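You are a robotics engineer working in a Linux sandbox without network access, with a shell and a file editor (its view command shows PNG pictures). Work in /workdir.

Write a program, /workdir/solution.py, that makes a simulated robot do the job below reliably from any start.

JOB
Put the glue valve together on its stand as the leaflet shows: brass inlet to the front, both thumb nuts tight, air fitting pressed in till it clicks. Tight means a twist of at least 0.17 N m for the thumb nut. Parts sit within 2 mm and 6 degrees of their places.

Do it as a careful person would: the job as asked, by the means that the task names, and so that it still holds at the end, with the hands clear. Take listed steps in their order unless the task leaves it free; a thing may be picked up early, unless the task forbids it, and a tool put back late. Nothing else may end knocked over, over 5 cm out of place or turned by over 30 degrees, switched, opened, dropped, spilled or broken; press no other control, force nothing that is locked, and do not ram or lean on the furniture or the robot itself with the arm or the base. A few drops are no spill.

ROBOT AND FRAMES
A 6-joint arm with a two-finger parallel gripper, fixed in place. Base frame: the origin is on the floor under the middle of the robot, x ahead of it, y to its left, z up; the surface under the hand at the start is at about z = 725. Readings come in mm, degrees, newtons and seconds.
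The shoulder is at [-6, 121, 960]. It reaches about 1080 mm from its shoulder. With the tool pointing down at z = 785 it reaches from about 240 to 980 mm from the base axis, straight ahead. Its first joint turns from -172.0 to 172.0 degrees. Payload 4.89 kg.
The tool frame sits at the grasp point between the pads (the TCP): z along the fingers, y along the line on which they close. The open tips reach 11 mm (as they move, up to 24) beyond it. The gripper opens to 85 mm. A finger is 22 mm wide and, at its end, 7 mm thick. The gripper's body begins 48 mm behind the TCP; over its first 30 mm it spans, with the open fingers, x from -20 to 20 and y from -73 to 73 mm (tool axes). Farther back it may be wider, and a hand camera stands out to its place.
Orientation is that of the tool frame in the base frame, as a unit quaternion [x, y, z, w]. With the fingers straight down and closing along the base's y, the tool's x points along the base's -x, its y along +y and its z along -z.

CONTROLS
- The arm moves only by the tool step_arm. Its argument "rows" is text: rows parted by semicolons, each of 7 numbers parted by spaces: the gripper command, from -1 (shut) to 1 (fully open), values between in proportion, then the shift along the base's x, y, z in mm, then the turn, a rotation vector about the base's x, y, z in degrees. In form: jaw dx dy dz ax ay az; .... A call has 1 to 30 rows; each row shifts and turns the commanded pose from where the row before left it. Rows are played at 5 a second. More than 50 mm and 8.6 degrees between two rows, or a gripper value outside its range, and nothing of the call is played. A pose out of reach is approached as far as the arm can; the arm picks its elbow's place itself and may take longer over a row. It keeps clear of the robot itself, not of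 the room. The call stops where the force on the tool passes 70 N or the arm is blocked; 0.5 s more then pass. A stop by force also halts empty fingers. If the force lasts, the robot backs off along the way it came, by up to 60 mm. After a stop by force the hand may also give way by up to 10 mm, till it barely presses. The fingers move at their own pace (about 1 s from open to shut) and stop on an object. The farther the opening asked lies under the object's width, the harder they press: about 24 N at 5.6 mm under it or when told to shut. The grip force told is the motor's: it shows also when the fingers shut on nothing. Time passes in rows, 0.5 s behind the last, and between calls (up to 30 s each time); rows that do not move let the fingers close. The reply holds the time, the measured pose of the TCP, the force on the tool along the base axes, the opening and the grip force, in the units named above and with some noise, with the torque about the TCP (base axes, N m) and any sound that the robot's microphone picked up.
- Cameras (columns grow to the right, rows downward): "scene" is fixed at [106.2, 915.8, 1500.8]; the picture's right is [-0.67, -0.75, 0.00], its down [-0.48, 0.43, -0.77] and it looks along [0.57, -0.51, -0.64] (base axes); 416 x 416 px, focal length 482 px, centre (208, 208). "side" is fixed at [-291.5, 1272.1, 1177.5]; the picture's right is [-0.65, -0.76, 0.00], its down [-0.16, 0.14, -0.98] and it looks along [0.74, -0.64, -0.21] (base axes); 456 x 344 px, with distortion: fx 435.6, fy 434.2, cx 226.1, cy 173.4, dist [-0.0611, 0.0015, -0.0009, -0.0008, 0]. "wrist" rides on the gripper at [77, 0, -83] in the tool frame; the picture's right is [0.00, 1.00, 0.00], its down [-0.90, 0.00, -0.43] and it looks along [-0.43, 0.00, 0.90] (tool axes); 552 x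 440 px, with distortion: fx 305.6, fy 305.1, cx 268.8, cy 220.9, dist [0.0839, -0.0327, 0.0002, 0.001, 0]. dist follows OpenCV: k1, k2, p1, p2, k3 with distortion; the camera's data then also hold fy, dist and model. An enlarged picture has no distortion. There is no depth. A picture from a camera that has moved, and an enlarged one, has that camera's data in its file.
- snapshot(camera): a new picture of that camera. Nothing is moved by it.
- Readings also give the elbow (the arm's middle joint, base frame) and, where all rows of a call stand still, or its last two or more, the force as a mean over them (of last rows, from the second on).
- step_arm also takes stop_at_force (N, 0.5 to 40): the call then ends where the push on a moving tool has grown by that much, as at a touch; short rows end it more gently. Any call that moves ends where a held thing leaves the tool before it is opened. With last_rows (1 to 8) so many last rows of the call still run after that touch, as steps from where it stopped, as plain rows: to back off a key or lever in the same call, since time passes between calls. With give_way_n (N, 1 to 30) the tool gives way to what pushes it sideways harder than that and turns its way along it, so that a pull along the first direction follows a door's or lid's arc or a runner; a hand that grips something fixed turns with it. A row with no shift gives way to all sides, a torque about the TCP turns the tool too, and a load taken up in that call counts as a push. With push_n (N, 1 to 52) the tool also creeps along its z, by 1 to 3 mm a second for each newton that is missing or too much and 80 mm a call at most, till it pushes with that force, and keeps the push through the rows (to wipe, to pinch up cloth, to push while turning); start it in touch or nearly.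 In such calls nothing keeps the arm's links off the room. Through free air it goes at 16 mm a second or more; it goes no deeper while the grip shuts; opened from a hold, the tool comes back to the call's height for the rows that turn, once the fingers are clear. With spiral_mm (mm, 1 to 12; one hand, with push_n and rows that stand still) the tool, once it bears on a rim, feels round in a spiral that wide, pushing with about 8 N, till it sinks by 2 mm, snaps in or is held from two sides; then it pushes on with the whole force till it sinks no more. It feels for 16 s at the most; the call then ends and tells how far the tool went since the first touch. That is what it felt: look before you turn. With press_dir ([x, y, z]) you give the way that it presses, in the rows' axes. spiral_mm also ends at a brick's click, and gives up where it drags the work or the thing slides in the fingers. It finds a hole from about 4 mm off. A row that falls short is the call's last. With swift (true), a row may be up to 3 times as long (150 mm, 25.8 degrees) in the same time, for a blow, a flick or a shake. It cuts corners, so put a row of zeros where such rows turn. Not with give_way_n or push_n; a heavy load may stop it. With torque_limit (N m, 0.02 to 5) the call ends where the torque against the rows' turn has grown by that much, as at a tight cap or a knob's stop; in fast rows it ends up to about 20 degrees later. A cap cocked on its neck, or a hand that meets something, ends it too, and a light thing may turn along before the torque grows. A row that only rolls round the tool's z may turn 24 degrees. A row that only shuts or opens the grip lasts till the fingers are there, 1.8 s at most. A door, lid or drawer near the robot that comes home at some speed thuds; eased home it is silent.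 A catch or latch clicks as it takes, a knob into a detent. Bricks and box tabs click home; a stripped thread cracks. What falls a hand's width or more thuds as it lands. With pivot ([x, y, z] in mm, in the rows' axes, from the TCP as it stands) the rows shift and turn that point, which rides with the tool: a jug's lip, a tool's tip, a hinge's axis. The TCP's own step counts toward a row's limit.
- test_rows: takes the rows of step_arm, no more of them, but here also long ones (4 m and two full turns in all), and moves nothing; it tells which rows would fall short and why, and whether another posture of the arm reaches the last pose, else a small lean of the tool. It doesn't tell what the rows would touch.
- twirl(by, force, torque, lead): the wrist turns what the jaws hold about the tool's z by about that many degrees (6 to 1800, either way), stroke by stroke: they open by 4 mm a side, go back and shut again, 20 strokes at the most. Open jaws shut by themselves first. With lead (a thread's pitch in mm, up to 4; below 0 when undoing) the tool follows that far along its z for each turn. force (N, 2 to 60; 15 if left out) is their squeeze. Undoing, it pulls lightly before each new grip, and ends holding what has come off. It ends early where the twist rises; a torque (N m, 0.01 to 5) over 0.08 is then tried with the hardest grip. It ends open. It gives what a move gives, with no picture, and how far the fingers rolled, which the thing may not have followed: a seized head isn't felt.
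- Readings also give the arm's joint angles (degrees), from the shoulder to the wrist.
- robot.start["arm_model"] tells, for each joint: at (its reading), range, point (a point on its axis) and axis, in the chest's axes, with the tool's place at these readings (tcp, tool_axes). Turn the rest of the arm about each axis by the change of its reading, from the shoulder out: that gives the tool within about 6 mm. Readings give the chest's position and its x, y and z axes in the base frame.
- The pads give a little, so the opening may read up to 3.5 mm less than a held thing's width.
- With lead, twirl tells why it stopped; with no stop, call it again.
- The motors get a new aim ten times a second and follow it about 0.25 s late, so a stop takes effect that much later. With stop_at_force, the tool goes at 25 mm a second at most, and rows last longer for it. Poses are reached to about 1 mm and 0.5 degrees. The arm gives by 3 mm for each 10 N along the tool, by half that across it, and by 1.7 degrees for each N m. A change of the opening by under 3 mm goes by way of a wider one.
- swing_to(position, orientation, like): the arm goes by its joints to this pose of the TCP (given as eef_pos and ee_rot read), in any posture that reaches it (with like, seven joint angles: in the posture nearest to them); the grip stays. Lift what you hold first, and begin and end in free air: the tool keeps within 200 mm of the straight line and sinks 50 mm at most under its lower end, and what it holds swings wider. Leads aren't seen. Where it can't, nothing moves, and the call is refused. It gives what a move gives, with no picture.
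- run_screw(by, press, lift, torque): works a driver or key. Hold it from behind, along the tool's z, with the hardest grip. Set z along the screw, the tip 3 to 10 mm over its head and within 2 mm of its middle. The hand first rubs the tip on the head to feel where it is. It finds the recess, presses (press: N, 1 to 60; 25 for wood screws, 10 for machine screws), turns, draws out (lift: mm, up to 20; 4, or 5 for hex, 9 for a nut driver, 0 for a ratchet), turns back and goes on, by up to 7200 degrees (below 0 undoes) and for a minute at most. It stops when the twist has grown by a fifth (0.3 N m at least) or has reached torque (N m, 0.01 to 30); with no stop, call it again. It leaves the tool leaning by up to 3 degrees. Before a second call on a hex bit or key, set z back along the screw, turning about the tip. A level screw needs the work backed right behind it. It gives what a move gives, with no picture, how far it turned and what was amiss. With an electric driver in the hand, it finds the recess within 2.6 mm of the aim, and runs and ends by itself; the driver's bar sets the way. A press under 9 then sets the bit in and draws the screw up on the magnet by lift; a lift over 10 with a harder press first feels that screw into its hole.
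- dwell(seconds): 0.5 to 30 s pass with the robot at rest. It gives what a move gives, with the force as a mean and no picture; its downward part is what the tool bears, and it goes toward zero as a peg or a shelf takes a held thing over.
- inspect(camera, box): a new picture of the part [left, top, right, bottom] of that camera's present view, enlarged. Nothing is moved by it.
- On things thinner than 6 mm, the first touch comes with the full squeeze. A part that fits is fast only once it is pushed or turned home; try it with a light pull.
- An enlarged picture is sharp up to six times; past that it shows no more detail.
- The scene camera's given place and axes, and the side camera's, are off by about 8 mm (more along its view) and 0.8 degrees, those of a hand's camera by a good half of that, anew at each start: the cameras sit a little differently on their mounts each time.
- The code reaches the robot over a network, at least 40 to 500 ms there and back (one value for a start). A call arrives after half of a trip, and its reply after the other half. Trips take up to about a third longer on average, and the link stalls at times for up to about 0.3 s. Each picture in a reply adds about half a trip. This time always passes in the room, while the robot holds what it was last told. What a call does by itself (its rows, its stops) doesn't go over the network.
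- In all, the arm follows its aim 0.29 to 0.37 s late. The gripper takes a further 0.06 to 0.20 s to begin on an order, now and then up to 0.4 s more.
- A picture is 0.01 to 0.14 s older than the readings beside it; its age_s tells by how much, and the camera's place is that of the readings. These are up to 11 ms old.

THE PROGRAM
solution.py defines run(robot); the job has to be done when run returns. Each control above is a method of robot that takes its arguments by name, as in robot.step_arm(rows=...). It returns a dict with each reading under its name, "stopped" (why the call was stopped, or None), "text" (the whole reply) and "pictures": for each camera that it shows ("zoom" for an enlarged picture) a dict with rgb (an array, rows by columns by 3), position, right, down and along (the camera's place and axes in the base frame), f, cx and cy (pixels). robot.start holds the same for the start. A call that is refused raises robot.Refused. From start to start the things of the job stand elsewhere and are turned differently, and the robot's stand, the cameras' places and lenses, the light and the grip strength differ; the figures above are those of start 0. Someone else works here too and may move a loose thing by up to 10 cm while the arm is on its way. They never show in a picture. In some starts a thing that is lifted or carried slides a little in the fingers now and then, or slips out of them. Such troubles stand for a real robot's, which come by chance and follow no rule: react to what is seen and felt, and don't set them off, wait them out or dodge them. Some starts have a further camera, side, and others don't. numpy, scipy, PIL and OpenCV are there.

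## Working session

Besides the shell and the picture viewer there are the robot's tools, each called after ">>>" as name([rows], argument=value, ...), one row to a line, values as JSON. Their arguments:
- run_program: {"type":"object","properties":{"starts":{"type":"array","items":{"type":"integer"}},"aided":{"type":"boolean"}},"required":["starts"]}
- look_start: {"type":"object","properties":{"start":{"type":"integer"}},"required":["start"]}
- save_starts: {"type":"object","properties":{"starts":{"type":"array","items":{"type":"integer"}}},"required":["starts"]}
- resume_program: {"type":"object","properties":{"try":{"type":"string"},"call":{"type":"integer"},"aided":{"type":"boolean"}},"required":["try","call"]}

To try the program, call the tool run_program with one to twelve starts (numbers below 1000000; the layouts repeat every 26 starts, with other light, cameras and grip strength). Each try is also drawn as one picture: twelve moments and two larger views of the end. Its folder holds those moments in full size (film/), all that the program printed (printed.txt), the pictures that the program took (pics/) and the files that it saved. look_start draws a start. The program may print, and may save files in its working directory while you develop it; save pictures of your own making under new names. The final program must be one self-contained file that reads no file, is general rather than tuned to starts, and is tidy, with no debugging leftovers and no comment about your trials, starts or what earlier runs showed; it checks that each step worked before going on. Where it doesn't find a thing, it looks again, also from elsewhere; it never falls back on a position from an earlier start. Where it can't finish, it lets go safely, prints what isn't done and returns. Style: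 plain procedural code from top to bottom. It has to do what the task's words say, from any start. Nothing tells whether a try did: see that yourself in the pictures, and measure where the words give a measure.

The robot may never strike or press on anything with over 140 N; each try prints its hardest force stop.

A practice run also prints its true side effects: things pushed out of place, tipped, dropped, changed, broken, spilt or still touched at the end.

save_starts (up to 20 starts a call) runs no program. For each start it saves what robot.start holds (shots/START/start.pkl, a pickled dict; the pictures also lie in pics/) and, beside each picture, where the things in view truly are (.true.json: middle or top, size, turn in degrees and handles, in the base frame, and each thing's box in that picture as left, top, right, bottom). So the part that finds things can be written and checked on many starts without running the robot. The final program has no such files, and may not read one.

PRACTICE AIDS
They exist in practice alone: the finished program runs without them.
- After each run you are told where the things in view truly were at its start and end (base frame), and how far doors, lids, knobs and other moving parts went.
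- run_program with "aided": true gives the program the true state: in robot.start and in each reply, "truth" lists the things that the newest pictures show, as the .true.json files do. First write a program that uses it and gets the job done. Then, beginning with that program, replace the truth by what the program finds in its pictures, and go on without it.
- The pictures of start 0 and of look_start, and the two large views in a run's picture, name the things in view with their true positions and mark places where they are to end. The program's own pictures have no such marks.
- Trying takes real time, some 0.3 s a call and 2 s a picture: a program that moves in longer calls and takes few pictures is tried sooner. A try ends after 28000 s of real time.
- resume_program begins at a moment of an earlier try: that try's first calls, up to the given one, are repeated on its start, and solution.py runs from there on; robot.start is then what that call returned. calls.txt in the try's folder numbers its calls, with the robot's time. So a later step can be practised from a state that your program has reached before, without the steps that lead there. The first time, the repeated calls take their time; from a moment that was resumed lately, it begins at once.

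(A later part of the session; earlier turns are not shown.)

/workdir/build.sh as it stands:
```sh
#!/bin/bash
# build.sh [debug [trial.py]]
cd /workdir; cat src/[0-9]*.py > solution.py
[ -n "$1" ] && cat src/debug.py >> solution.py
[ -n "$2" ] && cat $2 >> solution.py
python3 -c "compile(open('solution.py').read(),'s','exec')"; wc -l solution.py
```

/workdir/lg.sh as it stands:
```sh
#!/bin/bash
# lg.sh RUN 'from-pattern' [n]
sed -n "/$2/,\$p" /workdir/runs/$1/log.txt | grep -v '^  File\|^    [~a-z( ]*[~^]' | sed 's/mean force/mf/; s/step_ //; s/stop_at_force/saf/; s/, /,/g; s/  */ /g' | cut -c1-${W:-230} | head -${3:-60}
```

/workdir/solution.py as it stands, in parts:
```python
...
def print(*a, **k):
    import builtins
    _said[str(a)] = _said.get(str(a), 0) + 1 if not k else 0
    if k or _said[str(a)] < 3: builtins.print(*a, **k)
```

```bash
cd /workdir && cp bak/solution_052.py solution.py; W=190 ./lg.sh 055_start3007 'advance (air cyl' 48; grep -A8 -m1 'in hand o17' runs/055_start3072/log.txt | cut -c1-200 | sed 's/  */ /g'
```

```text
> advance (air cylinder) #258 cpu35
 #259 16x d[ 110.7 -135.9 -95.4] -> [909.6,245.3,844.2] F[-0.2,0.2,-0.8] T[0.01,-0.05,0.0] gap85.0 g0.0 
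 #260 1x d[0. 0. 0.] -> [909.7,245.5,844.5] F[-0.6,0.6,-1.0] T[-0.02,0.03,0.0] gap85.0 g0.0 mf: [-0.11,0.16,-0.05]
 refine o24 #261 air cylinder 1 (0.91,[921.0 186.0 725.1 | z140.1 x0.0 y0.0]) moved 0.7
 #262 5x d[ -8.8 38.2 -33.3] -> [901.4,281.9,810.9] F[-0.5,-0.1,0.1] T[0.01,-0.01,0.0] gap85.0 g0.1 
 #263 1x d[0. 0. 0.] -> [901.5,281.8,810.7] F[-0.4,0.0,-0.4] T[0.04,0.01,0.01] gap85.0 g0.0 mf: [0.11,-0.15,-0.19]
 refine o25 #264 air cylinder 2 (0.92,[920.7 186.2 725.1 | z140.1 x0.0 y-0.0]) moved 0.4
 measure (air cylinder) = True
> pick_up (air cylinder) #264 cpu35
 best_grasp (air cylinder) = grasp[920.7 186.2 757.3 | z50.1 x0.0 y-180.0] w34.0 gap50.0 direct=True cost0 spare44
 #265 2x d[0. 0. 0.] -> [901.5,281.8,810.7] F[0.1,0.7,0.4] T[0.01,0.03,-0.03] gap50.1 g0.1 mf: [0.13,-0.02,0.01]
 #266 2x d[ 0. 0. 44.4] -> [901.2,283.6,855.5] F[0.5,0.3,-0.4] T[0.0,0.01,-0.01] gap50.1 g0.1 
 #267 13x d[ 19.5 -97.4 -0.4] -> [919.9,185.7,856.6] F[1.1,-0.6,0.0] T[0.01,0.0,0.0] gap50.1 g0.0 
 #268 3x d[ 0.8 0.5 -54.3] -> [922.1,186.6,801.6] F[1.0,-0.3,0.3] T[0.0,0.0,0.0] gap50.1 g0.1 
 #269 1x d[0. 0. 0.] -> [922.1,186.7,801.5] F[-0.3,-0.5,-0.8] T[-0.02,0.01,-0.01] gap50.1 g0.0 mf: [0.24,0.11,0.05]
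 refine o26 #270 air cylinder 1 (0.90,[921.0 186.3 725.1 | z140.3 x-0.0 y-0.0]) moved 0.3
 last_look (air cylinder) = [0.3 0.1 0.0 | z-0.0 x0.0 y0.0]
 #271 2x d[-1.1 -0.4 0.8] -> [920.0,185.7,802.7] F[0.1,-0.3,-0.6] T[0.04,0.01,0.01] gap50.1 g0.1 
 #272 2x d[ 1. 0.6 -0.4] -> [920.8,186.4,801.6] F[0.0,0.1,0.1] T[0.04,0.01,0.03] gap50.1 g0.1 
 #273 12x d[ 0.2 -0.1 -44.3] {'saf': 5} -> [920.7,185.9,767.8] F[-0.3,0.1,1.0] T[0.03,0.0,-0.01] gap50.1 g0.5 STOP stopped in row 12: force
 #274 5x d[ 0. 0.3 34.5] -> [920.1,186.8,802.4] F[0.3,-0.3,0.3] T[-0.01,0.01,-0.02] gap50.1 g0.0 
 #275 12x d[-26.2 53.7 161.9] -> [894.0,242.1,964.0] F[0.5,-0.4,-0.5] T[-0.01,-0.01,-0.03] gap50.1 g0.1 
 #276 1x d[0. 0. 0.] -> [894.0,242.0,963.9] F[0.1,-0.8,0.0] T[-0.03,-0.03,0.0] gap50.1 g0.1 mf: [0.07,0.19,-0.12]
 sightings 1 ['air cylinder','cylinder cover'] -> ['air cylinder']
!! pick_up: the fingers met something on their way to the air cylinder #277
> advance (air cylinder) #277 cpu36
 #278 2x d[0. 0. 0.] -> [894.0,242.0,963.9] F[-0.5,-0.2,-1.2] T[0.0,-0.02,-0.01] gap85.5 g0.0 mf: [0.01,-0.03,0.19]
 #279 4x d[ -63. -10.5 -118.6] -> [829.3,231.6,844.0] F[0.1,0.2,-0.7] T[-0.02,0.0,0.02] gap85.5 g0.0 
 #280 1x d[0. 0. 0.] -> [829.4,231.5,843.9] F[-0.2,0.3,0.5] T[0.02,-0.02,-0.03] gap85.5 g0.1 mf: [-0.35,-0.43,-0.11]
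 refine o27 #281 air cylinder 1 (0.92,[858.0 177.7 725.1 | z138.5 x0.0 y0.0]) moved 0.3
 #282 5x d[ 24.5 -43.7 16.5] -> [854.3,186.8,861.0] F[-0.7,0.1,-0.1] T[0.06,0.02,0.02] gap85.5 g0.1 
 #283 1x d[0. 0. 0.] -> [854.3,186.9,860.9] F[0.6,-0.3,0.2] T[-0.01,0.02,0.0] gap85.5 g0.1 mf: [0.03,0.04,-0.37]
 refine o28 #284 air cylinder 2 (0.94,[858.7 177.6 725.1 | z138.4 x0.0 y0.0]) moved 0.6
 measure (air cylinder) = True
> pick_up (air cylinder) #284 cpu37
 best_grasp (air cylinder) = grasp[858.7 177.6 757.3 | z48.4 x-0.0 y-180.0] w34.0 gap50.0 direct=True cost0 spare107
 #285 2x d[0. 0. 0.] -> [854.3,186.9,860.9] F[-0.3,-0.2,-0.1] T[-0.04,0.01,0.02] gap50.4 g0.2 mf: [0.11,0.02,0.06]
 #286 12x d[ 4.4 -9.3 -58.6] -> [860.1,178.1,803.8] F[-0.9,-0.4,0.4] T[0.01,0.0,-0.01] gap50.4 g0.0 
 #287 1x d[0. 0. 0.] -> [860.2,178.0,803.8] F[-0.2,-0.7,-0.4] T[-0.03,0.01,-0.02] gap50.4 g0.1 mf: [0.07,-0.1,0.2]
 refine o29 #288 air cylinder 1 (0.91,[858.8 177.8 725.1 | z138.4 x-0.0 y-0.0]) moved 0.2
 last_look (air cylinder) = [0.1 0.2 0.0 | z-0.0 x0.0 y0.0]
 #289 2x d[-1.4 -0.2 -1.5] -> [859.3,177.2,801.6] F[-0.3,-0.5,0.1] T[0.03,0.02,0.0] gap50.4 g0.0 
 #290 2x d[-0.5 0.6 0.7] -> [858.7,178.4,802.7] F[0.0,0.7,-0.1] T[-0.03,-0.02,0.01] gap50.4 g0.0 
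 #291 12x d[ 0.1 -0.6 -45.4] {'saf': 5} -> [857.0,178.5,756.9] F[0.1,0.7,0.3] T[0.0,0.03,0.01] gap50.4 g0.0 
 #292 2x d[0. 0. 0.] -> [857.4,177.8,757.3] F[1.4,0.4,1.2] T[-0.03,0.01,0.01] gap34.0 g30.8 mf: [0.77,0.01,0.64]
 #293 7x d[ 1.4 0. 45. ] -> [858.9,178.4,802.0] F[0.1,-0.3,-1.3] T[0.01,-0.02,-0.03] gap34.0 g30.9 
> put_plate (air cylinder) #293 cpu37
 #294 2x d[ 0. 0. 13.1] -> [860.3,177.5,815.3] F[0.0,-0.4,-0.9] T[0.03,-0.04,-0.01] gap34.0 g30.7 
 in hand o17 [6.0 1.4 27.0 | z-8.2 x-3.7 y-135.7] was [5.4 -0.0 23.3 | z-0.1 x-0.0 y-140.1] 0.84
 #201 step_ 4x d[ 1.3 -4.8 -11. ] -> [529.8, 582.1, 774.3] F[-0.2, -0.6, -3.1] T[-0.04, -0.02, 0.01] gap74.3 g26.8 
 #202 step_ 15x d[ 0.9 0.4 -29.7] {'stop_at_force': 3} -> [531.7, 582.0, 748.6] F[-0.4, -0.4, 0.5] T[0.04, 0.06, 0.07] gap74.3 g26.6 STOP stopped in row 15: force
 #203 step_ 1x d[0. 0. 0.] -> [531.7, 582.0, 748.7] F[-0.1, 0.1, 0.1] T[0.04, 0.02, 0.02] gap74.3 g27.1 mean force: [0.46, 0.31, 0.03]
 #204 step_ 2x d[0. 0. 0.] -> [531.7, 582.0, 748.7] F[-0.1, -0.4, 0.6] T[-0.01, 0.04, -0.02] gap85.3 g0.2 mean force: [0.15, 0.03, -0.01]
 #205 step_ 5x d[ 0. 0. 45.] -> [531.4, 582.0, 792.8] F[-0.4, 0.1, -0.5] T[-0.03, 0.02, -0.01] gap85.3 g0.1 
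> advance (gland plate) #205 cpu39
 #206 step_ 11x d[22.8 67.4 44.1] -> [554.6, 649.6, 837.9] F[-1.4, 0.0, 0.4] T[0.0, -0.03, -0.01] gap85.3 g0.0 
 #207 step_ 1x d[0. 0. 0.] -> [554.6, 649.6, 837.9] F[-0.8, 0.3, -0.5] T[0.03, 0.03, 0.0] gap85.3 g0.1 mean force: [0.29, 0.31, 0.01]
```

```bash
cd /workdir && ./build.sh && cp solution.py bak/solution_056.py && cp -r src bak/src_g && awk 'length>100' solution.py | wc -l; python3 -m pyflakes solution.py 2>&1 | head; diff bak/solution_052.py solution.py; python3 -c "
import random
random.seed(56)
l=list(range(26)); random.shuffle(l)
print([random.randrange(4000,38000)*26+k for k in l]); print(l)"
```

```text
1609 solution.py
0
python3.13: No module named pyflakes
443a444,456
> def fixtures(name):
>     """The solids and the pose of each other thing that stays put."""
>     return [(SHAPES[other].solids, bench.at[other])
>             for other in (STAND, HOLDER, *bench.done) if other in bench.at and other != name]
> 
> 
> def is_in_sight(picture, name, pose):
>     """Tell whether the spot of the bench under a thing is not covered by those that stay put."""
>     foot = np.r_[apply(pose, SHAPES[name].middle)[:2], bench.z]
>     ray = np.linspace(foot, picture.eye, 200)
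>     return all(distance(solids, place, ray).min() > -1 for solids, place in fixtures(name))
> 
> 
456,457c469,470
< ON_BENCH, IN_HAND = (9, 9, .005, .02, .02, 9), (5, 1, 5, .5, 5, .5)
< ANY_RANGE, ANYHOW = (9, 9, 30, 1, 1, 3), (9, 9, 5, 9, 9, 9)
---
> ON_BENCH, ANY_RANGE, ANYHOW = (9, 9, .005, .02, .02, 9), (9, 9, 30, 1, 1, 3), (9, 9, 5, 9, 9, 9)
> HELD_SQUARE, HELD_ASKEW = (5, 1, 5, .5, 5, .5), (5, 1, 5, 5, 5, 5)
488c501
<                     if right_colour(picture, form, pose):
---
>                     if right_colour(picture, form, pose) and is_in_sight(picture, name, pose):
822,823c835
<     rooms += [distance(SHAPES[other].solids, bench.at[other], points).min()
<               for other in (STAND, HOLDER, *bench.done) if other in bench.at and other != name]
---
>     rooms += [distance(solids, place, points).min() for solids, place in fixtures(name)]
1378c1390
<     measure_in_hand()
---
>     measure_in_hand(HELD_ASKEW)
1387c1399
< def measure_in_hand():
---
> def measure_in_hand(freedom):
1394c1406
<     scores, poses = zip(*(refine([picture], form, start, IN_HAND, arm.pose) for start in starts))
---
>     scores, poses = zip(*(refine([picture], form, start, freedom, arm.pose) for start in starts))
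1414c1426
<     if not measure_in_hand():
---
>     if not measure_in_hand(HELD_SQUARE):
[759420, 155696, 369176, 760753, 524308, 421899, 264140, 437942, 476731, 860770, 418708, 760016, 318141, 211953, 469530, 411513, 427885, 403345, 334139, 950585, 719377, 112934, 163352, 732929, 105300, 105655]
[12, 8, 2, 19, 18, 23, 6, 24, 21, 14, 4, 10, 5, 1, 22, 11, 3, 7, 13, 25, 9, 16, 20, 15, 0, 17]
```

>>> run_program(starts=[759420,155696,369176,760753,524308,421899,264140,437942,476731,860770,418708,760016])

```text
start 759420: the program ran to its end; ended at 1151 s after 441 calls; force stops 0; side effects: none; picture: runs/056_start759420/film.png
truly, at the start (base frame, mm): seat plate middle [653.0, 313.0, 730.0], turned -61.0 degrees; glue chamber middle [739.0, 488.0, 735.0], turned -2.0 degrees; gland plate middle [752.0, 626.0, 730.0], turned -178.0 degrees; air cylinder middle [862.0, 285.0, 736.0], turned -59.0 degrees; cylinder cover middle [619.0, 192.0, 730.0], turned 172.0 degrees; piston needle middle [824.0, 126.0, 734.0], turned 32.0 degrees; thumb nut middle [587.0, 634.0, 733.0], turned 92.0 degrees; thumb nut middle [669.0, 577.0, 733.0], turned 49.0 degrees; air fitting middle [810.0, 200.0, 774.0], turned 0.0 degrees
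truly, at the end (base frame, mm): seat plate middle [771.0, 340.0, 766.0], turned 90.0 degrees; glue chamber middle [761.0, 340.0, 781.0], turned -90.0 degrees; gland plate middle [771.0, 340.0, 796.0], turned -90.0 degrees; air cylinder middle [770.0, 340.0, 812.0], turned 90.0 degrees; cylinder cover middle [770.0, 339.0, 828.0], turned -90.0 degrees; piston needle middle [771.0, 340.0, 791.0], turned 173.0 degrees; thumb nut middle [770.0, 314.0, 841.0], turned 11.0 degrees; thumb nut middle [770.0, 366.0, 841.0], turned -25.0 degrees; air fitting middle [770.0, 339.0, 842.0], turned 86.0 degrees; leaflet middle [1042.0, 296.0, 858.0], turned -89.0 degrees
Setback: the first thumb nut left the fingers.
Setback: the second thumb nut left the fingers.
The valve is put together.

start 155696: the program ran to its end; ended at 1214 s after 470 calls; force stops 0; side effects: none; picture: runs/056_start155696/film.png
truly, at the start (base frame, mm): seat plate middle [596.0, 313.0, 730.0], turned 30.0 degrees; glue chamber middle [581.0, 547.0, 735.0], turned -88.0 degrees; gland plate middle [620.0, 402.0, 730.0], turned 173.0 degrees; air cylinder middle [756.0, 107.0, 736.0], turned -30.0 degrees; cylinder cover middle [481.0, 137.0, 730.0], turned 165.0 degrees; piston needle middle [934.0, 68.0, 734.0], turned 168.0 degrees; thumb nut middle [657.0, 642.0, 733.0], turned 95.0 degrees; thumb nut middle [509.0, 436.0, 733.0], turned 12.0 degrees; air fitting middle [760.0, 200.0, 774.0], turned 0.0 degrees
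truly, at the end (base frame, mm): seat plate middle [720.0, 341.0, 766.0], turned 90.0 degrees; glue chamber middle [711.0, 341.0, 781.0], turned -90.0 degrees; gland plate middle [720.0, 340.0, 796.0], turned -90.0 degrees; air cylinder middle [720.0, 341.0, 812.0], turned 90.0 degrees; cylinder cover middle [720.0, 339.0, 828.0], turned -90.0 degrees; piston needle middle [720.0, 341.0, 791.0], turned -169.0 degrees; thumb nut middle [720.0, 314.0, 841.0], turned 48.0 degrees; thumb nut middle [720.0, 366.0, 841.0], turned -42.0 degrees; air fitting middle [720.0, 339.0, 842.0], turned 85.0 degrees; leaflet middle [919.0, 387.0, 858.0], turned -84.0 degrees
Setback: the cylinder cover left the fingers.
The valve is put together.

start 369176: the program ran to its end; ended at 1049 s after 426 calls; force stops 0; side effects: none; picture: runs/056_start369176/film.png
truly, at the start (base frame, mm): seat plate middle [596.0, 493.0, 730.0], turned -20.0 degrees; glue chamber middle [766.0, 381.0, 735.0], turned -150.0 degrees; gland plate middle [645.0, 765.0, 730.0], turned -30.0 degrees; air cylinder middle [552.0, 297.0, 736.0], turned -68.0 degrees; cylinder cover middle [505.0, 167.0, 730.0], turned 67.0 degrees; piston needle middle [590.0, 123.0, 734.0], turned 30.0 degrees; thumb nut middle [592.0, 660.0, 733.0], turned -4.0 degrees; thumb nut middle [527.0, 581.0, 733.0], turned -135.0 degrees; air fitting middle [710.0, 250.0, 774.0], turned 0.0 degrees
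truly, at the end (base frame, mm): seat plate middle [671.0, 390.0, 766.0], turned 90.0 degrees; glue chamber middle [662.0, 390.0, 781.0], turned -90.0 degrees; gland plate middle [669.0, 391.0, 796.0], turned 90.0 degrees; air cylinder middle [669.0, 390.0, 812.0], turned 90.0 degrees; cylinder cover middle [671.0, 391.0, 828.0], turned 90.0 degrees; piston needle middle [670.0, 390.0, 791.0], turned 176.0 degrees; thumb nut middle [670.0, 416.0, 841.0], turned -42.0 degrees; thumb nut middle [670.0, 364.0, 841.0], turned 176.0 degrees; air fitting middle [671.0, 391.0, 842.0], turned 75.0 degrees; leaflet middle [941.0, 449.0, 858.0], turned -91.0 degrees
The valve is put together.

start 760753: the program ran to its end; ended at 1095 s after 473 calls; force stops 0; side effects: none; picture: runs/056_start760753/film.png
truly, at the start (base frame, mm): seat plate middle [825.0, 326.0, 730.0], turned -3.0 degrees; glue chamber middle [857.0, 660.0, 735.0], turned 141.0 degrees; gland plate middle [751.0, 562.0, 730.0], turned -32.0 degrees; air cylinder middle [568.0, 215.0, 736.0], turned 67.0 degrees; cylinder cover middle [562.0, 419.0, 730.0], turned -72.0 degrees; piston needle middle [671.0, 338.0, 740.0], turned 112.0 degrees; thumb nut middle [553.0, 625.0, 733.0], turned -11.0 degrees; thumb nut middle [675.0, 635.0, 733.0], turned -30.0 degrees; air fitting middle [760.0, 250.0, 774.0], turned 0.0 degrees
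truly, at the end (base frame, mm): seat plate middle [721.0, 390.0, 766.0], turned 90.0 degrees; glue chamber middle [711.0, 390.0, 781.0], turned -90.0 degrees; gland plate middle [720.0, 390.0, 796.0], turned 90.0 degrees; air cylinder middle [719.0, 390.0, 812.0], turned 90.0 degrees; cylinder cover middle [720.0, 390.0, 828.0], turned -90.0 degrees; piston needle middle [720.0, 390.0, 791.0], turned -168.0 degrees; thumb nut middle [720.0, 364.0, 841.0], turned -56.0 degrees; thumb nut middle [720.0, 416.0, 841.0], turned -83.0 degrees; air fitting middle [720.0, 390.0, 842.0], turned 75.0 degrees; leaflet middle [989.0, 390.0, 858.0], turned -90.0 degrees
Setback: the seat plate has moved.
The valve is put together.

start 524308: the program ran to its end; ended at 1109 s after 437 calls; force stops 0; side effects: none; picture: runs/056_start524308/film.png
truly, at the start (base frame, mm): seat plate middle [796.0, 389.0, 730.0], turned 80.0 degrees; glue chamber middle [466.0, 431.0, 735.0], turned -99.0 degrees; gland plate middle [747.0, 553.0, 730.0], turned -47.0 degrees; air cylinder middle [757.0, 285.0, 736.0], turned -71.0 degrees; cylinder cover middle [429.0, 159.0, 730.0], turned -132.0 degrees; piston needle middle [552.0, 337.0, 734.0], turned -20.0 degrees; thumb nut middle [671.0, 614.0, 733.0], turned 7.0 degrees; thumb nut middle [591.0, 487.0, 733.0], turned -25.0 degrees; air fitting middle [710.0, 200.0, 774.0], turned 0.0 degrees
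truly, at the end (base frame, mm): seat plate middle [669.0, 340.0, 766.0], turned 90.0 degrees; glue chamber middle [660.0, 340.0, 781.0], turned -90.0 degrees; gland plate middle [669.0, 341.0, 796.0], turned 90.0 degrees; air cylinder middle [669.0, 340.0, 812.0], turned 90.0 degrees; cylinder cover middle [671.0, 340.0, 828.0], turned -90.0 degrees; piston needle middle [669.0, 340.0, 791.0], turned -178.0 degrees; thumb nut middle [670.0, 366.0, 841.0], turned -53.0 degrees; thumb nut middle [670.0, 314.0, 841.0], turned -72.0 degrees; air fitting middle [671.0, 340.0, 842.0], turned 90.0 degrees; leaflet middle [945.0, 309.0, 858.0], turned -90.0 degrees
Setback: the glue chamber has moved.
The valve is put together.

start 421899: the program ran to its end; ended at 1218 s after 494 calls; force stops 0; side effects: none; picture: runs/056_start421899/film.png
truly, at the start (base frame, mm): seat plate middle [646.0, 341.0, 730.0], turned 150.0 degrees; glue chamber middle [784.0, 666.0, 735.0], turned 26.0 degrees; gland plate middle [564.0, 673.0, 730.0], turned 131.0 degrees; air cylinder middle [846.0, 322.0, 736.0], turned -93.0 degrees; cylinder cover middle [728.0, 80.0, 730.0], turned 142.0 degrees; piston needle middle [727.0, 159.0, 734.0], turned 115.0 degrees; thumb nut middle [796.0, 584.0, 733.0], turned -21.0 degrees; thumb nut middle [571.0, 496.0, 733.0], turned -36.0 degrees; air fitting middle [810.0, 250.0, 774.0], turned 0.0 degrees
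truly, at the end (base frame, mm): seat plate middle [770.0, 391.0, 766.0], turned -90.0 degrees; glue chamber middle [761.0, 390.0, 781.0], turned -90.0 degrees; gland plate middle [770.0, 390.0, 796.0], turned 90.0 degrees; air cylinder middle [770.0, 389.0, 812.0], turned -90.0 degrees; cylinder cover middle [770.0, 390.0, 828.0], turned -90.0 degrees; piston needle middle [770.0, 390.0, 791.0], turned 171.0 degrees; thumb nut middle [770.0, 416.0, 841.0], turned -70.0 degrees; thumb nut middle [770.0, 364.0, 841.0], turned -77.0 degrees; air fitting middle [770.0, 390.0, 842.0], turned 75.0 degrees; leaflet middle [1000.0, 436.0, 858.0], turned -87.0 degrees
Setback: the glue chamber left the fingers.
Setback: the gland plate left the fingers.
The valve is put together.

start 264140: the program ran to its end; ended at 1012 s after 413 calls; force stops 0; side effects: none; picture: runs/056_start264140/film.png
truly, at the start (base frame, mm): seat plate middle [627.0, 711.0, 730.0], turned -49.0 degrees; glue chamber middle [505.0, 423.0, 735.0], turned -94.0 degrees; gland plate middle [707.0, 526.0, 730.0], turned 178.0 degrees; air cylinder middle [632.0, 110.0, 736.0], turned 151.0 degrees; cylinder cover middle [537.0, 300.0, 730.0], turned -52.0 degrees; piston needle middle [615.0, 361.0, 734.0], turned -163.0 degrees; thumb nut middle [660.0, 599.0, 733.0], turned 6.0 degrees; thumb nut middle [483.0, 553.0, 733.0], turned -119.0 degrees; air fitting middle [710.0, 200.0, 774.0], turned 0.0 degrees
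truly, at the end (base frame, mm): seat plate middle [671.0, 340.0, 766.0], turned -90.0 degrees; glue chamber middle [661.0, 341.0, 781.0], turned -90.0 degrees; gland plate middle [670.0, 341.0, 796.0], turned -90.0 degrees; air cylinder middle [670.0, 340.0, 812.0], turned -90.0 degrees; cylinder cover middle [670.0, 340.0, 828.0], turned 90.0 degrees; piston needle middle [670.0, 340.0, 791.0], turned -169.0 degrees; thumb nut middle [670.0, 314.0, 841.0], turned -40.0 degrees; thumb nut middle [670.0, 366.0, 841.0], turned -176.0 degrees; air fitting middle [670.0, 340.0, 842.0], turned 90.0 degrees; leaflet middle [901.0, 403.0, 858.0], turned -80.0 degrees
The valve is put together.

start 437942: the program ran to its end; ended at 1085 s after 450 calls; force stops 0; side effects: none; picture: runs/056_start437942/film.png
truly, at the start (base frame, mm): seat plate middle [678.0, 690.0, 730.0], turned -19.0 degrees; glue chamber middle [792.0, 403.0, 735.0], turned -48.0 degrees; gland plate middle [727.0, 182.0, 730.0], turned 41.0 degrees; air cylinder middle [995.0, 19.0, 736.0], turned 176.0 degrees; cylinder cover middle [751.0, 63.0, 730.0], turned -22.0 degrees; piston needle middle [883.0, 60.0, 734.0], turned -31.0 degrees; thumb nut middle [622.0, 507.0, 733.0], turned 7.0 degrees; thumb nut middle [755.0, 520.0, 733.0], turned -140.0 degrees; air fitting middle [860.0, 150.0, 774.0], turned 0.0 degrees
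truly, at the end (base frame, mm): seat plate middle [820.0, 290.0, 766.0], turned 90.0 degrees; glue chamber middle [811.0, 291.0, 781.0], turned -90.0 degrees; gland plate middle [820.0, 291.0, 796.0], turned 90.0 degrees; air cylinder middle [820.0, 290.0, 812.0], turned -90.0 degrees; cylinder cover middle [820.0, 291.0, 828.0], turned 90.0 degrees; piston needle middle [820.0, 290.0, 791.0], turned -177.0 degrees; thumb nut middle [820.0, 264.0, 841.0], turned -35.0 degrees; thumb nut middle [820.0, 316.0, 841.0], turned 170.0 degrees; air fitting middle [820.0, 291.0, 842.0], turned 90.0 degrees; leaflet middle [1059.0, 390.0, 858.0], turned -94.0 degrees
The valve is put together.

start 476731: the program ran to its end; ended at 1199 s after 503 calls; force stops 0; side effects: none; picture: runs/056_start476731/film.png
truly, at the start (base frame, mm): seat plate middle [537.0, 658.0, 730.0], turned 42.0 degrees; glue chamber middle [656.0, 429.0, 735.0], turned 81.0 degrees; gland plate middle [789.0, 406.0, 730.0], turned -50.0 degrees; air cylinder middle [818.0, 49.0, 736.0], turned 135.0 degrees; cylinder cover middle [543.0, 423.0, 730.0], turned -93.0 degrees; piston needle middle [579.0, 203.0, 734.0], turned -172.0 degrees; thumb nut middle [736.0, 551.0, 733.0], turned 40.0 degrees; thumb nut middle [529.0, 549.0, 733.0], turned 18.0 degrees; air fitting middle [760.0, 200.0, 774.0], turned 0.0 degrees
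truly, at the end (base frame, mm): seat plate middle [720.0, 340.0, 766.0], turned 90.0 degrees; glue chamber middle [711.0, 341.0, 781.0], turned -90.0 degrees; gland plate middle [719.0, 341.0, 796.0], turned 90.0 degrees; air cylinder middle [721.0, 340.0, 812.0], turned -90.0 degrees; cylinder cover middle [720.0, 340.0, 828.0], turned -90.0 degrees; piston needle middle [720.0, 340.0, 791.0], turned 177.0 degrees; thumb nut middle [720.0, 314.0, 841.0], turned -6.0 degrees; thumb nut middle [720.0, 366.0, 841.0], turned -35.0 degrees; air fitting middle [720.0, 340.0, 842.0], turned 78.0 degrees; leaflet middle [960.0, 477.0, 858.0], turned -90.0 degrees
Setback: the cylinder cover left the fingers.
Setback: the second thumb nut left the fingers.
The valve is put together.

start 860770: the program ran to its end; ended at 1101 s after 462 calls; force stops 0; side effects: none; picture: runs/056_start860770/film.png
truly, at the start (base frame, mm): seat plate middle [523.0, 482.0, 730.0], turned -138.0 degrees; glue chamber middle [749.0, 576.0, 735.0], turned -113.0 degrees; gland plate middle [671.0, 559.0, 730.0], turned -94.0 degrees; air cylinder middle [441.0, 356.0, 736.0], turned -8.0 degrees; cylinder cover middle [781.0, 272.0, 730.0], turned -29.0 degrees; piston needle middle [781.0, 142.0, 734.0], turned -72.0 degrees; thumb nut middle [592.0, 633.0, 733.0], turned -38.0 degrees; thumb nut middle [541.0, 590.0, 733.0], turned -33.0 degrees; air fitting middle [710.0, 200.0, 774.0], turned 0.0 degrees
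truly, at the end (base frame, mm): seat plate middle [670.0, 340.0, 766.0], turned -90.0 degrees; glue chamber middle [661.0, 341.0, 781.0], turned -90.0 degrees; gland plate middle [671.0, 341.0, 796.0], turned -90.0 degrees; air cylinder middle [670.0, 341.0, 812.0], turned 90.0 degrees; cylinder cover middle [671.0, 340.0, 828.0], turned -90.0 degrees; piston needle middle [670.0, 340.0, 791.0], turned 163.0 degrees; thumb nut middle [670.0, 314.0, 841.0], turned -98.0 degrees; thumb nut middle [670.0, 366.0, 841.0], turned -92.0 degrees; air fitting middle [671.0, 340.0, 842.0], turned 86.0 degrees; leaflet middle [940.0, 327.0, 858.0], turned -91.0 degrees
The valve is put together.

start 418708: the program ran to its end; ended at 1201 s after 459 calls; force stops 0; side effects: none; picture: runs/056_start418708/film.png
truly, at the start (base frame, mm): seat plate middle [592.0, 549.0, 730.0], turned 119.0 degrees; glue chamber middle [751.0, 674.0, 735.0], turned 81.0 degrees; gland plate middle [727.0, 806.0, 730.0], turned 0.0 degrees; air cylinder middle [762.0, 110.0, 736.0], turned 170.0 degrees; cylinder cover middle [609.0, 431.0, 730.0], turned -44.0 degrees; piston needle middle [832.0, 251.0, 734.0], turned 45.0 degrees; thumb nut middle [625.0, 676.0, 733.0], turned 21.0 degrees; thumb nut middle [730.0, 543.0, 733.0], turned -36.0 degrees; air fitting middle [810.0, 300.0, 774.0], turned 0.0 degrees
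truly, at the end (base frame, mm): seat plate middle [769.0, 441.0, 766.0], turned 90.0 degrees; glue chamber middle [762.0, 440.0, 781.0], turned -90.0 degrees; gland plate middle [770.0, 439.0, 796.0], turned 90.0 degrees; air cylinder middle [769.0, 440.0, 812.0], turned -90.0 degrees; cylinder cover middle [770.0, 440.0, 828.0], turned 90.0 degrees; piston needle middle [770.0, 440.0, 791.0], turned 170.0 degrees; thumb nut middle [770.0, 466.0, 841.0], turned -20.0 degrees; thumb nut middle [770.0, 414.0, 841.0], turned -119.0 degrees; air fitting middle [770.0, 440.0, 842.0], turned 77.0 degrees; leaflet middle [959.0, 566.0, 858.0], turned -80.0 degrees
Setback: the gland plate left the fingers.
The valve is put together.

start 760016: the program ran to its end; ended at 1459 s after 608 calls; force stops 0; side effects: none; picture: runs/056_start760016/film.png
truly, at the start (base frame, mm): seat plate middle [829.0, 394.0, 730.0], turned -13.0 degrees; glue chamber middle [921.0, 537.0, 735.0], turned 57.0 degrees; gland plate middle [534.0, 430.0, 730.0], turned 72.0 degrees; air cylinder middle [666.0, -74.0, 736.0], turned -31.0 degrees; cylinder cover middle [655.0, 106.0, 730.0], turned 80.0 degrees; piston needle middle [793.0, 323.0, 734.0], turned -6.0 degrees; thumb nut middle [744.0, 530.0, 733.0], turned 36.0 degrees; thumb nut middle [821.0, 481.0, 733.0], turned 3.0 degrees; air fitting middle [860.0, 100.0, 774.0], turned 0.0 degrees
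truly, at the end (base frame, mm): seat plate middle [820.0, 241.0, 766.0], turned 90.0 degrees; glue chamber middle [811.0, 239.0, 781.0], turned -90.0 degrees; gland plate middle [821.0, 239.0, 796.0], turned 90.0 degrees; air cylinder middle [821.0, 241.0, 812.0], turned 90.0 degrees; cylinder cover middle [820.0, 240.0, 828.0], turned 90.0 degrees; piston needle middle [820.0, 240.0, 791.0], turned 55.0 degrees; thumb nut middle [820.0, 214.0, 841.0], turned -18.0 degrees; thumb nut middle [820.0, 266.0, 841.0], turned 174.0 degrees; air fitting middle [820.0, 240.0, 842.0], turned 90.0 degrees; leaflet middle [1047.0, 186.0, 858.0], turned -78.0 degrees
Setback: the glue chamber left the fingers.
Setback: the piston needle left the fingers.
Setback: the air cylinder left the fingers.
Setback: the air cylinder has moved.
Setback: the first thumb nut left the fingers.
Setback: the first thumb nut left the fingers.
The valve is put together.
```

>>> run_program(starts=[318141,211953,469530,411513,427885,403345,334139,950585,719377,112934,163352,732929])

```text
start 318141: the program ran to its end; ended at 1116 s after 473 calls; force stops 0; side effects: none; picture: runs/057_start318141/film.png
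truly, at the start (base frame, mm): seat plate middle [766.0, 567.0, 730.0], turned -140.0 degrees; glue chamber middle [464.0, 695.0, 735.0], turned -141.0 degrees; gland plate middle [631.0, 530.0, 730.0], turned -59.0 degrees; air cylinder middle [742.0, 179.0, 736.0], turned -20.0 degrees; cylinder cover middle [580.0, 397.0, 730.0], turned -1.0 degrees; piston needle middle [502.0, 167.0, 734.0], turned -157.0 degrees; thumb nut middle [587.0, 757.0, 733.0], turned -84.0 degrees; thumb nut middle [729.0, 664.0, 733.0], turned 44.0 degrees; air fitting middle [760.0, 300.0, 774.0], turned 0.0 degrees
truly, at the end (base frame, mm): seat plate middle [721.0, 440.0, 766.0], turned -90.0 degrees; glue chamber middle [710.0, 440.0, 781.0], turned -90.0 degrees; gland plate middle [720.0, 440.0, 796.0], turned -90.0 degrees; air cylinder middle [721.0, 440.0, 812.0], turned 90.0 degrees; cylinder cover middle [720.0, 440.0, 828.0], turned 90.0 degrees; piston needle middle [720.0, 440.0, 791.0], turned -168.0 degrees; thumb nut middle [720.0, 414.0, 841.0], turned -143.0 degrees; thumb nut middle [720.0, 466.0, 841.0], turned 8.0 degrees; air fitting middle [720.0, 440.0, 842.0], turned 75.0 degrees; leaflet middle [989.0, 440.0, 858.0], turned -90.0 degrees
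Setback: the seat plate left the fingers.
Setback: the first thumb nut left the fingers.
The valve is put together.

start 211953: the program ran to its end; ended at 1503 s after 558 calls; force stops 0; side effects: none; picture: runs/057_start211953/film.png
truly, at the start (base frame, mm): seat plate middle [869.0, 263.0, 730.0], turned 166.0 degrees; glue chamber middle [543.0, 370.0, 735.0], turned 102.0 degrees; gland plate middle [795.0, 654.0, 730.0], turned 65.0 degrees; air cylinder middle [851.0, 56.0, 736.0], turned -44.0 degrees; cylinder cover middle [797.0, 413.0, 730.0], turned -106.0 degrees; piston needle middle [897.0, 367.0, 734.0], turned 71.0 degrees; thumb nut middle [609.0, 560.0, 733.0], turned -164.0 degrees; thumb nut middle [692.0, 484.0, 733.0], turned 156.0 degrees; air fitting middle [810.0, 150.0, 774.0], turned 0.0 degrees
truly, at the end (base frame, mm): seat plate middle [771.0, 291.0, 766.0], turned 90.0 degrees; glue chamber middle [761.0, 291.0, 781.0], turned -90.0 degrees; gland plate middle [770.0, 291.0, 796.0], turned 90.0 degrees; air cylinder middle [770.0, 291.0, 812.0], turned 90.0 degrees; cylinder cover middle [771.0, 291.0, 828.0], turned 90.0 degrees; piston needle middle [770.0, 291.0, 791.0], turned 146.0 degrees; thumb nut middle [770.0, 264.0, 841.0], turned 149.0 degrees; thumb nut middle [770.0, 316.0, 841.0], turned 107.0 degrees; air fitting middle [771.0, 291.0, 842.0], turned 73.0 degrees; leaflet middle [1041.0, 302.0, 858.0], turned -91.0 degrees
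Setback: the glue chamber has moved.
Setback: the piston needle did not slide into its place.
Setback: the piston needle did not slide into its place.
Setback: the air cylinder left the fingers.
The valve is put together.

start 469530: the program ran to its end; ended at 1345 s after 575 calls; force stops 0; side effects: none; picture: runs/057_start469530/film.png
truly, at the start (base frame, mm): seat plate middle [651.0, 214.0, 730.0], turned 82.0 degrees; glue chamber middle [924.0, 469.0, 735.0], turned -90.0 degrees; gland plate middle [779.0, 458.0, 730.0], turned 20.0 degrees; air cylinder middle [913.0, -34.0, 736.0], turned 94.0 degrees; cylinder cover middle [699.0, 19.0, 730.0], turned 163.0 degrees; piston needle middle [790.0, 223.0, 740.0], turned 167.0 degrees; thumb nut middle [698.0, 539.0, 733.0], turned 118.0 degrees; thumb nut middle [840.0, 383.0, 733.0], turned -138.0 degrees; air fitting middle [860.0, 100.0, 774.0], turned 0.0 degrees
truly, at the end (base frame, mm): seat plate middle [820.0, 240.0, 766.0], turned 90.0 degrees; glue chamber middle [812.0, 240.0, 781.0], turned -90.0 degrees; gland plate middle [820.0, 240.0, 796.0], turned 90.0 degrees; air cylinder middle [821.0, 240.0, 812.0], turned -90.0 degrees; cylinder cover middle [820.0, 240.0, 828.0], turned -90.0 degrees; piston needle middle [820.0, 239.0, 791.0], turned -123.0 degrees; thumb nut middle [820.0, 214.0, 841.0], turned 4.0 degrees; thumb nut middle [820.0, 266.0, 841.0], turned -175.0 degrees; air fitting middle [820.0, 240.0, 842.0], turned 90.0 degrees; leaflet middle [1069.0, 194.0, 858.0], turned -92.0 degrees
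Setback: the piston needle left the fingers.
Setback: the air cylinder left the fingers.
Setback: the first thumb nut has moved.
Setback: the second thumb nut left the fingers.
Setback: the second thumb nut left the fingers.
The valve is put together.

start 411513: the program ran to its end; ended at 1357 s after 512 calls; force stops 0; side effects: none; picture: runs/057_start411513/film.png
truly, at the start (base frame, mm): seat plate middle [603.0, 407.0, 730.0], turned 139.0 degrees; glue chamber middle [579.0, 732.0, 735.0], turned -88.0 degrees; gland plate middle [844.0, 385.0, 730.0], turned 97.0 degrees; air cylinder middle [657.0, 272.0, 736.0], turned -43.0 degrees; cylinder cover middle [777.0, 145.0, 730.0], turned -34.0 degrees; piston needle middle [859.0, 21.0, 734.0], turned -35.0 degrees; thumb nut middle [826.0, 531.0, 733.0], turned -12.0 degrees; thumb nut middle [788.0, 472.0, 733.0], turned -17.0 degrees; air fitting middle [810.0, 250.0, 774.0], turned 0.0 degrees
truly, at the end (base frame, mm): seat plate middle [771.0, 390.0, 766.0], turned -90.0 degrees; glue chamber middle [762.0, 390.0, 781.0], turned -90.0 degrees; gland plate middle [770.0, 390.0, 796.0], turned 90.0 degrees; air cylinder middle [769.0, 389.0, 812.0], turned 90.0 degrees; cylinder cover middle [771.0, 390.0, 828.0], turned 90.0 degrees; piston needle middle [770.0, 390.0, 791.0], turned 179.0 degrees; thumb nut middle [770.0, 364.0, 841.0], turned -55.0 degrees; thumb nut middle [770.0, 416.0, 841.0], turned -153.0 degrees; air fitting middle [771.0, 390.0, 842.0], turned 75.0 degrees; leaflet middle [1032.0, 381.0, 858.0], turned -89.0 degrees
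Setback: the gland plate left the fingers.
The valve is put together.

start 427885: the program ran to its end; ended at 1458 s after 687 calls; force stops 0; side effects: none; picture: runs/057_start427885/film.png
truly, at the start (base frame, mm): seat plate middle [771.0, 408.0, 730.0], turned 168.0 degrees; glue chamber middle [725.0, 584.0, 735.0], turned 132.0 degrees; gland plate middle [516.0, 836.0, 730.0], turned 112.0 degrees; air cylinder middle [752.0, 224.0, 736.0], turned 23.0 degrees; cylinder cover middle [424.0, 353.0, 730.0], turned 86.0 degrees; piston needle middle [638.0, 214.0, 734.0], turned 128.0 degrees; thumb nut middle [553.0, 757.0, 733.0], turned 18.0 degrees; thumb nut middle [520.0, 571.0, 733.0], turned 47.0 degrees; air fitting middle [710.0, 300.0, 774.0], turned 0.0 degrees
truly, at the end (base frame, mm): seat plate middle [669.0, 439.0, 766.0], turned 90.0 degrees; glue chamber middle [661.0, 439.0, 781.0], turned -90.0 degrees; gland plate middle [670.0, 439.0, 796.0], turned 90.0 degrees; air cylinder middle [670.0, 439.0, 812.0], turned 90.0 degrees; cylinder cover middle [669.0, 439.0, 828.0], turned 90.0 degrees; piston needle middle [670.0, 440.0, 791.0], turned -172.0 degrees; thumb nut middle [670.0, 414.0, 841.0], turned -26.0 degrees; thumb nut middle [670.0, 466.0, 841.0], turned -142.0 degrees; air fitting middle [669.0, 439.0, 842.0], turned 78.0 degrees; leaflet middle [933.0, 395.0, 858.0], turned -88.0 degrees
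Setback: the first thumb nut left the fingers.
Setback: the first thumb nut has moved.
Setback: the first thumb nut has moved.
Setback: the first thumb nut left the fingers.
Setback: the first thumb nut left the fingers.
Setback: the first thumb nut left the fingers.
The valve is put together.

start 403345: the program ran to its end; ended at 1252 s after 483 calls; force stops 0; side effects: none; picture: runs/057_start403345/film.png
truly, at the start (base frame, mm): seat plate middle [547.0, 302.0, 730.0], turned -3.0 degrees; glue chamber middle [799.0, 751.0, 735.0], turned 173.0 degrees; gland plate middle [793.0, 584.0, 730.0], turned 53.0 degrees; air cylinder middle [829.0, 283.0, 736.0], turned 91.0 degrees; cylinder cover middle [592.0, 433.0, 730.0], turned -139.0 degrees; piston needle middle [821.0, 496.0, 734.0], turned 166.0 degrees; thumb nut middle [599.0, 662.0, 733.0], turned -3.0 degrees; thumb nut middle [663.0, 617.0, 733.0], turned -146.0 degrees; air fitting middle [760.0, 300.0, 774.0], turned 0.0 degrees
truly, at the end (base frame, mm): seat plate middle [721.0, 441.0, 766.0], turned 90.0 degrees; glue chamber middle [711.0, 441.0, 781.0], turned -90.0 degrees; gland plate middle [720.0, 441.0, 796.0], turned 90.0 degrees; air cylinder middle [721.0, 441.0, 812.0], turned 90.0 degrees; cylinder cover middle [721.0, 441.0, 828.0], turned -90.0 degrees; piston needle middle [720.0, 441.0, 791.0], turned 171.0 degrees; thumb nut middle [720.0, 414.0, 841.0], turned -68.0 degrees; thumb nut middle [720.0, 466.0, 841.0], turned 178.0 degrees; air fitting middle [721.0, 441.0, 842.0], turned 71.0 degrees; leaflet middle [993.0, 489.0, 858.0], turned -90.0 degrees
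Setback: the seat plate has moved.
The valve is put together.

start 334139: the program ran to its end; ended at 1251 s after 464 calls; force stops 0; side effects: none; picture: runs/057_start334139/film.png
truly, at the start (base frame, mm): seat plate middle [638.0, 264.0, 730.0], turned -24.0 degrees; glue chamber middle [914.0, 429.0, 735.0], turned 117.0 degrees; gland plate middle [653.0, 386.0, 730.0], turned 141.0 degrees; air cylinder middle [873.0, 42.0, 736.0], turned -63.0 degrees; cylinder cover middle [521.0, 235.0, 730.0], turned 150.0 degrees; piston needle middle [948.0, 322.0, 735.0], turned 178.0 degrees; thumb nut middle [663.0, 611.0, 733.0], turned -29.0 degrees; thumb nut middle [725.0, 447.0, 733.0], turned 110.0 degrees; air fitting middle [860.0, 200.0, 774.0], turned 0.0 degrees
truly, at the end (base frame, mm): seat plate middle [821.0, 340.0, 766.0], turned 90.0 degrees; glue chamber middle [811.0, 340.0, 781.0], turned -90.0 degrees; gland plate middle [820.0, 341.0, 796.0], turned -90.0 degrees; air cylinder middle [820.0, 340.0, 812.0], turned 90.0 degrees; cylinder cover middle [821.0, 340.0, 828.0], turned -90.0 degrees; piston needle middle [820.0, 340.0, 791.0], turned -11.0 degrees; thumb nut middle [820.0, 314.0, 841.0], turned -76.0 degrees; thumb nut middle [820.0, 366.0, 841.0], turned 63.0 degrees; air fitting middle [821.0, 340.0, 842.0], turned 90.0 degrees; leaflet middle [1082.0, 321.0, 858.0], turned -88.0 degrees
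Setback: the seat plate has moved.
The valve is put together.

start 950585: the program ran to its end; ended at 1355 s after 533 calls; force stops 0; side effects: none; picture: runs/057_start950585/film.png
truly, at the start (base frame, mm): seat plate middle [552.0, 189.0, 730.0], turned -56.0 degrees; glue chamber middle [741.0, 624.0, 735.0], turned 113.0 degrees; gland plate middle [627.0, 366.0, 730.0], turned 177.0 degrees; air cylinder middle [777.0, 2.0, 736.0], turned -112.0 degrees; cylinder cover middle [952.0, 19.0, 730.0], turned -177.0 degrees; piston needle middle [881.0, 194.0, 734.0], turned 33.0 degrees; thumb nut middle [737.0, 521.0, 733.0], turned -33.0 degrees; thumb nut middle [772.0, 335.0, 733.0], turned 77.0 degrees; air fitting middle [810.0, 100.0, 774.0], turned 0.0 degrees
truly, at the end (base frame, mm): seat plate middle [770.0, 239.0, 766.0], turned 90.0 degrees; glue chamber middle [761.0, 240.0, 781.0], turned -90.0 degrees; gland plate middle [770.0, 241.0, 796.0], turned -90.0 degrees; air cylinder middle [770.0, 241.0, 812.0], turned -90.0 degrees; cylinder cover middle [770.0, 240.0, 828.0], turned -90.0 degrees; piston needle middle [770.0, 240.0, 791.0], turned -169.0 degrees; thumb nut middle [770.0, 214.0, 841.0], turned -86.0 degrees; thumb nut middle [770.0, 266.0, 841.0], turned 4.0 degrees; air fitting middle [770.0, 240.0, 842.0], turned 90.0 degrees; leaflet middle [1020.0, 283.0, 858.0], turned -91.0 degrees
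Setback: the cylinder cover left the fingers.
Setback: the cylinder cover left the fingers.
Setback: the cylinder cover left the fingers.
Setback: the cylinder cover left the fingers.
The valve is put together.

start 719377: the program ran to its end; ended at 1102 s after 410 calls; force stops 0; side effects: none; picture: runs/057_start719377/film.png
truly, at the start (base frame, mm): seat plate middle [554.0, 184.0, 730.0], turned 162.0 degrees; glue chamber middle [714.0, 561.0, 735.0], turned 165.0 degrees; gland plate middle [613.0, 407.0, 730.0], turned -92.0 degrees; air cylinder middle [509.0, -32.0, 736.0], turned 105.0 degrees; cylinder cover middle [773.0, 160.0, 730.0], turned 82.0 degrees; piston needle middle [631.0, -13.0, 734.0], turned 70.0 degrees; thumb nut middle [622.0, 585.0, 733.0], turned 11.0 degrees; thumb nut middle [539.0, 512.0, 733.0], turned 14.0 degrees; air fitting middle [710.0, 150.0, 774.0], turned 0.0 degrees
truly, at the end (base frame, mm): seat plate middle [671.0, 290.0, 766.0], turned -90.0 degrees; glue chamber middle [661.0, 290.0, 781.0], turned -90.0 degrees; gland plate middle [670.0, 290.0, 796.0], turned -90.0 degrees; air cylinder middle [670.0, 290.0, 812.0], turned -90.0 degrees; cylinder cover middle [671.0, 291.0, 828.0], turned 90.0 degrees; piston needle middle [670.0, 290.0, 791.0], turned -179.0 degrees; thumb nut middle [670.0, 264.0, 841.0], turned -41.0 degrees; thumb nut middle [670.0, 316.0, 841.0], turned -48.0 degrees; air fitting middle [671.0, 291.0, 842.0], turned 90.0 degrees; leaflet middle [914.0, 320.0, 858.0], turned -89.0 degrees
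The valve is put together.

start 112934: the program ran to its end; ended at 1045 s after 438 calls; force stops 0; side effects: none; picture: runs/057_start112934/film.png
truly, at the start (base frame, mm): seat plate middle [526.0, 325.0, 730.0], turned -27.0 degrees; glue chamber middle [660.0, 419.0, 735.0], turned -115.0 degrees; gland plate middle [717.0, 593.0, 730.0], turned 123.0 degrees; air cylinder middle [572.0, 142.0, 736.0], turned -114.0 degrees; cylinder cover middle [651.0, 1.0, 730.0], turned -114.0 degrees; piston needle middle [729.0, 51.0, 734.0], turned -63.0 degrees; thumb nut middle [577.0, 622.0, 733.0], turned 7.0 degrees; thumb nut middle [576.0, 460.0, 733.0], turned 47.0 degrees; air fitting middle [710.0, 150.0, 774.0], turned 0.0 degrees
truly, at the end (base frame, mm): seat plate middle [670.0, 291.0, 766.0], turned 90.0 degrees; glue chamber middle [661.0, 290.0, 781.0], turned -90.0 degrees; gland plate middle [670.0, 290.0, 796.0], turned 90.0 degrees; air cylinder middle [669.0, 291.0, 812.0], turned -90.0 degrees; cylinder cover middle [670.0, 290.0, 828.0], turned -90.0 degrees; piston needle middle [670.0, 290.0, 791.0], turned 180.0 degrees; thumb nut middle [670.0, 316.0, 841.0], turned -53.0 degrees; thumb nut middle [670.0, 264.0, 841.0], turned -1.0 degrees; air fitting middle [670.0, 290.0, 842.0], turned 90.0 degrees; leaflet middle [924.0, 329.0, 858.0], turned -92.0 degrees
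Setback: the air cylinder has moved.
The valve is put together.

start 163352: the program ran to its end; ended at 1073 s after 432 calls; force stops 0; side effects: none; picture: runs/057_start163352/film.png
truly, at the start (base frame, mm): seat plate middle [526.0, 450.0, 730.0], turned 49.0 degrees; glue chamber middle [716.0, 613.0, 735.0], turned -74.0 degrees; gland plate middle [723.0, 361.0, 730.0], turned 72.0 degrees; air cylinder middle [717.0, 7.0, 736.0], turned -33.0 degrees; cylinder cover middle [595.0, 244.0, 730.0], turned -84.0 degrees; piston needle middle [513.0, 252.0, 734.0], turned -123.0 degrees; thumb nut middle [699.0, 514.0, 733.0], turned -64.0 degrees; thumb nut middle [678.0, 432.0, 733.0], turned 1.0 degrees; air fitting middle [760.0, 100.0, 774.0], turned 0.0 degrees
truly, at the end (base frame, mm): seat plate middle [720.0, 241.0, 766.0], turned 90.0 degrees; glue chamber middle [711.0, 240.0, 781.0], turned -90.0 degrees; gland plate middle [719.0, 240.0, 796.0], turned -90.0 degrees; air cylinder middle [721.0, 240.0, 812.0], turned 90.0 degrees; cylinder cover middle [720.0, 240.0, 828.0], turned -90.0 degrees; piston needle middle [720.0, 240.0, 791.0], turned 178.0 degrees; thumb nut middle [720.0, 266.0, 841.0], turned -103.0 degrees; thumb nut middle [720.0, 214.0, 841.0], turned -60.0 degrees; air fitting middle [720.0, 240.0, 842.0], turned 90.0 degrees; leaflet middle [975.0, 289.0, 858.0], turned -87.0 degrees
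Setback: the air cylinder left the fingers.
Setback: the second thumb nut left the fingers.
The valve is put together.

start 732929: the program ran to its end; ended at 1314 s after 561 calls; force stops 0; side effects: none; picture: runs/057_start732929/film.png
truly, at the start (base frame, mm): seat plate middle [774.0, 441.0, 730.0], turned 102.0 degrees; glue chamber middle [567.0, 344.0, 735.0], turned -129.0 degrees; gland plate middle [657.0, 690.0, 730.0], turned 106.0 degrees; air cylinder middle [619.0, 220.0, 736.0], turned -178.0 degrees; cylinder cover middle [801.0, 279.0, 730.0], turned -77.0 degrees; piston needle middle [615.0, 141.0, 734.0], turned 170.0 degrees; thumb nut middle [587.0, 484.0, 733.0], turned -28.0 degrees; thumb nut middle [655.0, 474.0, 733.0], turned 75.0 degrees; air fitting middle [760.0, 150.0, 774.0], turned 0.0 degrees
truly, at the end (base frame, mm): seat plate middle [720.0, 290.0, 766.0], turned 91.0 degrees; glue chamber middle [711.0, 291.0, 781.0], turned 89.0 degrees; gland plate middle [720.0, 291.0, 796.0], turned 90.0 degrees; air cylinder middle [719.0, 290.0, 812.0], turned -90.0 degrees; cylinder cover middle [719.0, 291.0, 828.0], turned -90.0 degrees; piston needle middle [720.0, 290.0, 791.0], turned 146.0 degrees; thumb nut middle [720.0, 264.0, 841.0], turned -79.0 degrees; thumb nut middle [720.0, 316.0, 841.0], turned 25.0 degrees; air fitting middle [719.0, 291.0, 842.0], turned 90.0 degrees; leaflet middle [973.0, 354.0, 858.0], turned -93.0 degrees
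Setback: the seat plate has moved.
Setback: the seat plate left the fingers.
Setback: the glue chamber left the fingers.
Setback: the piston needle is not seen in its place.
Setback: the air cylinder left the fingers.
The valve is put together.
```

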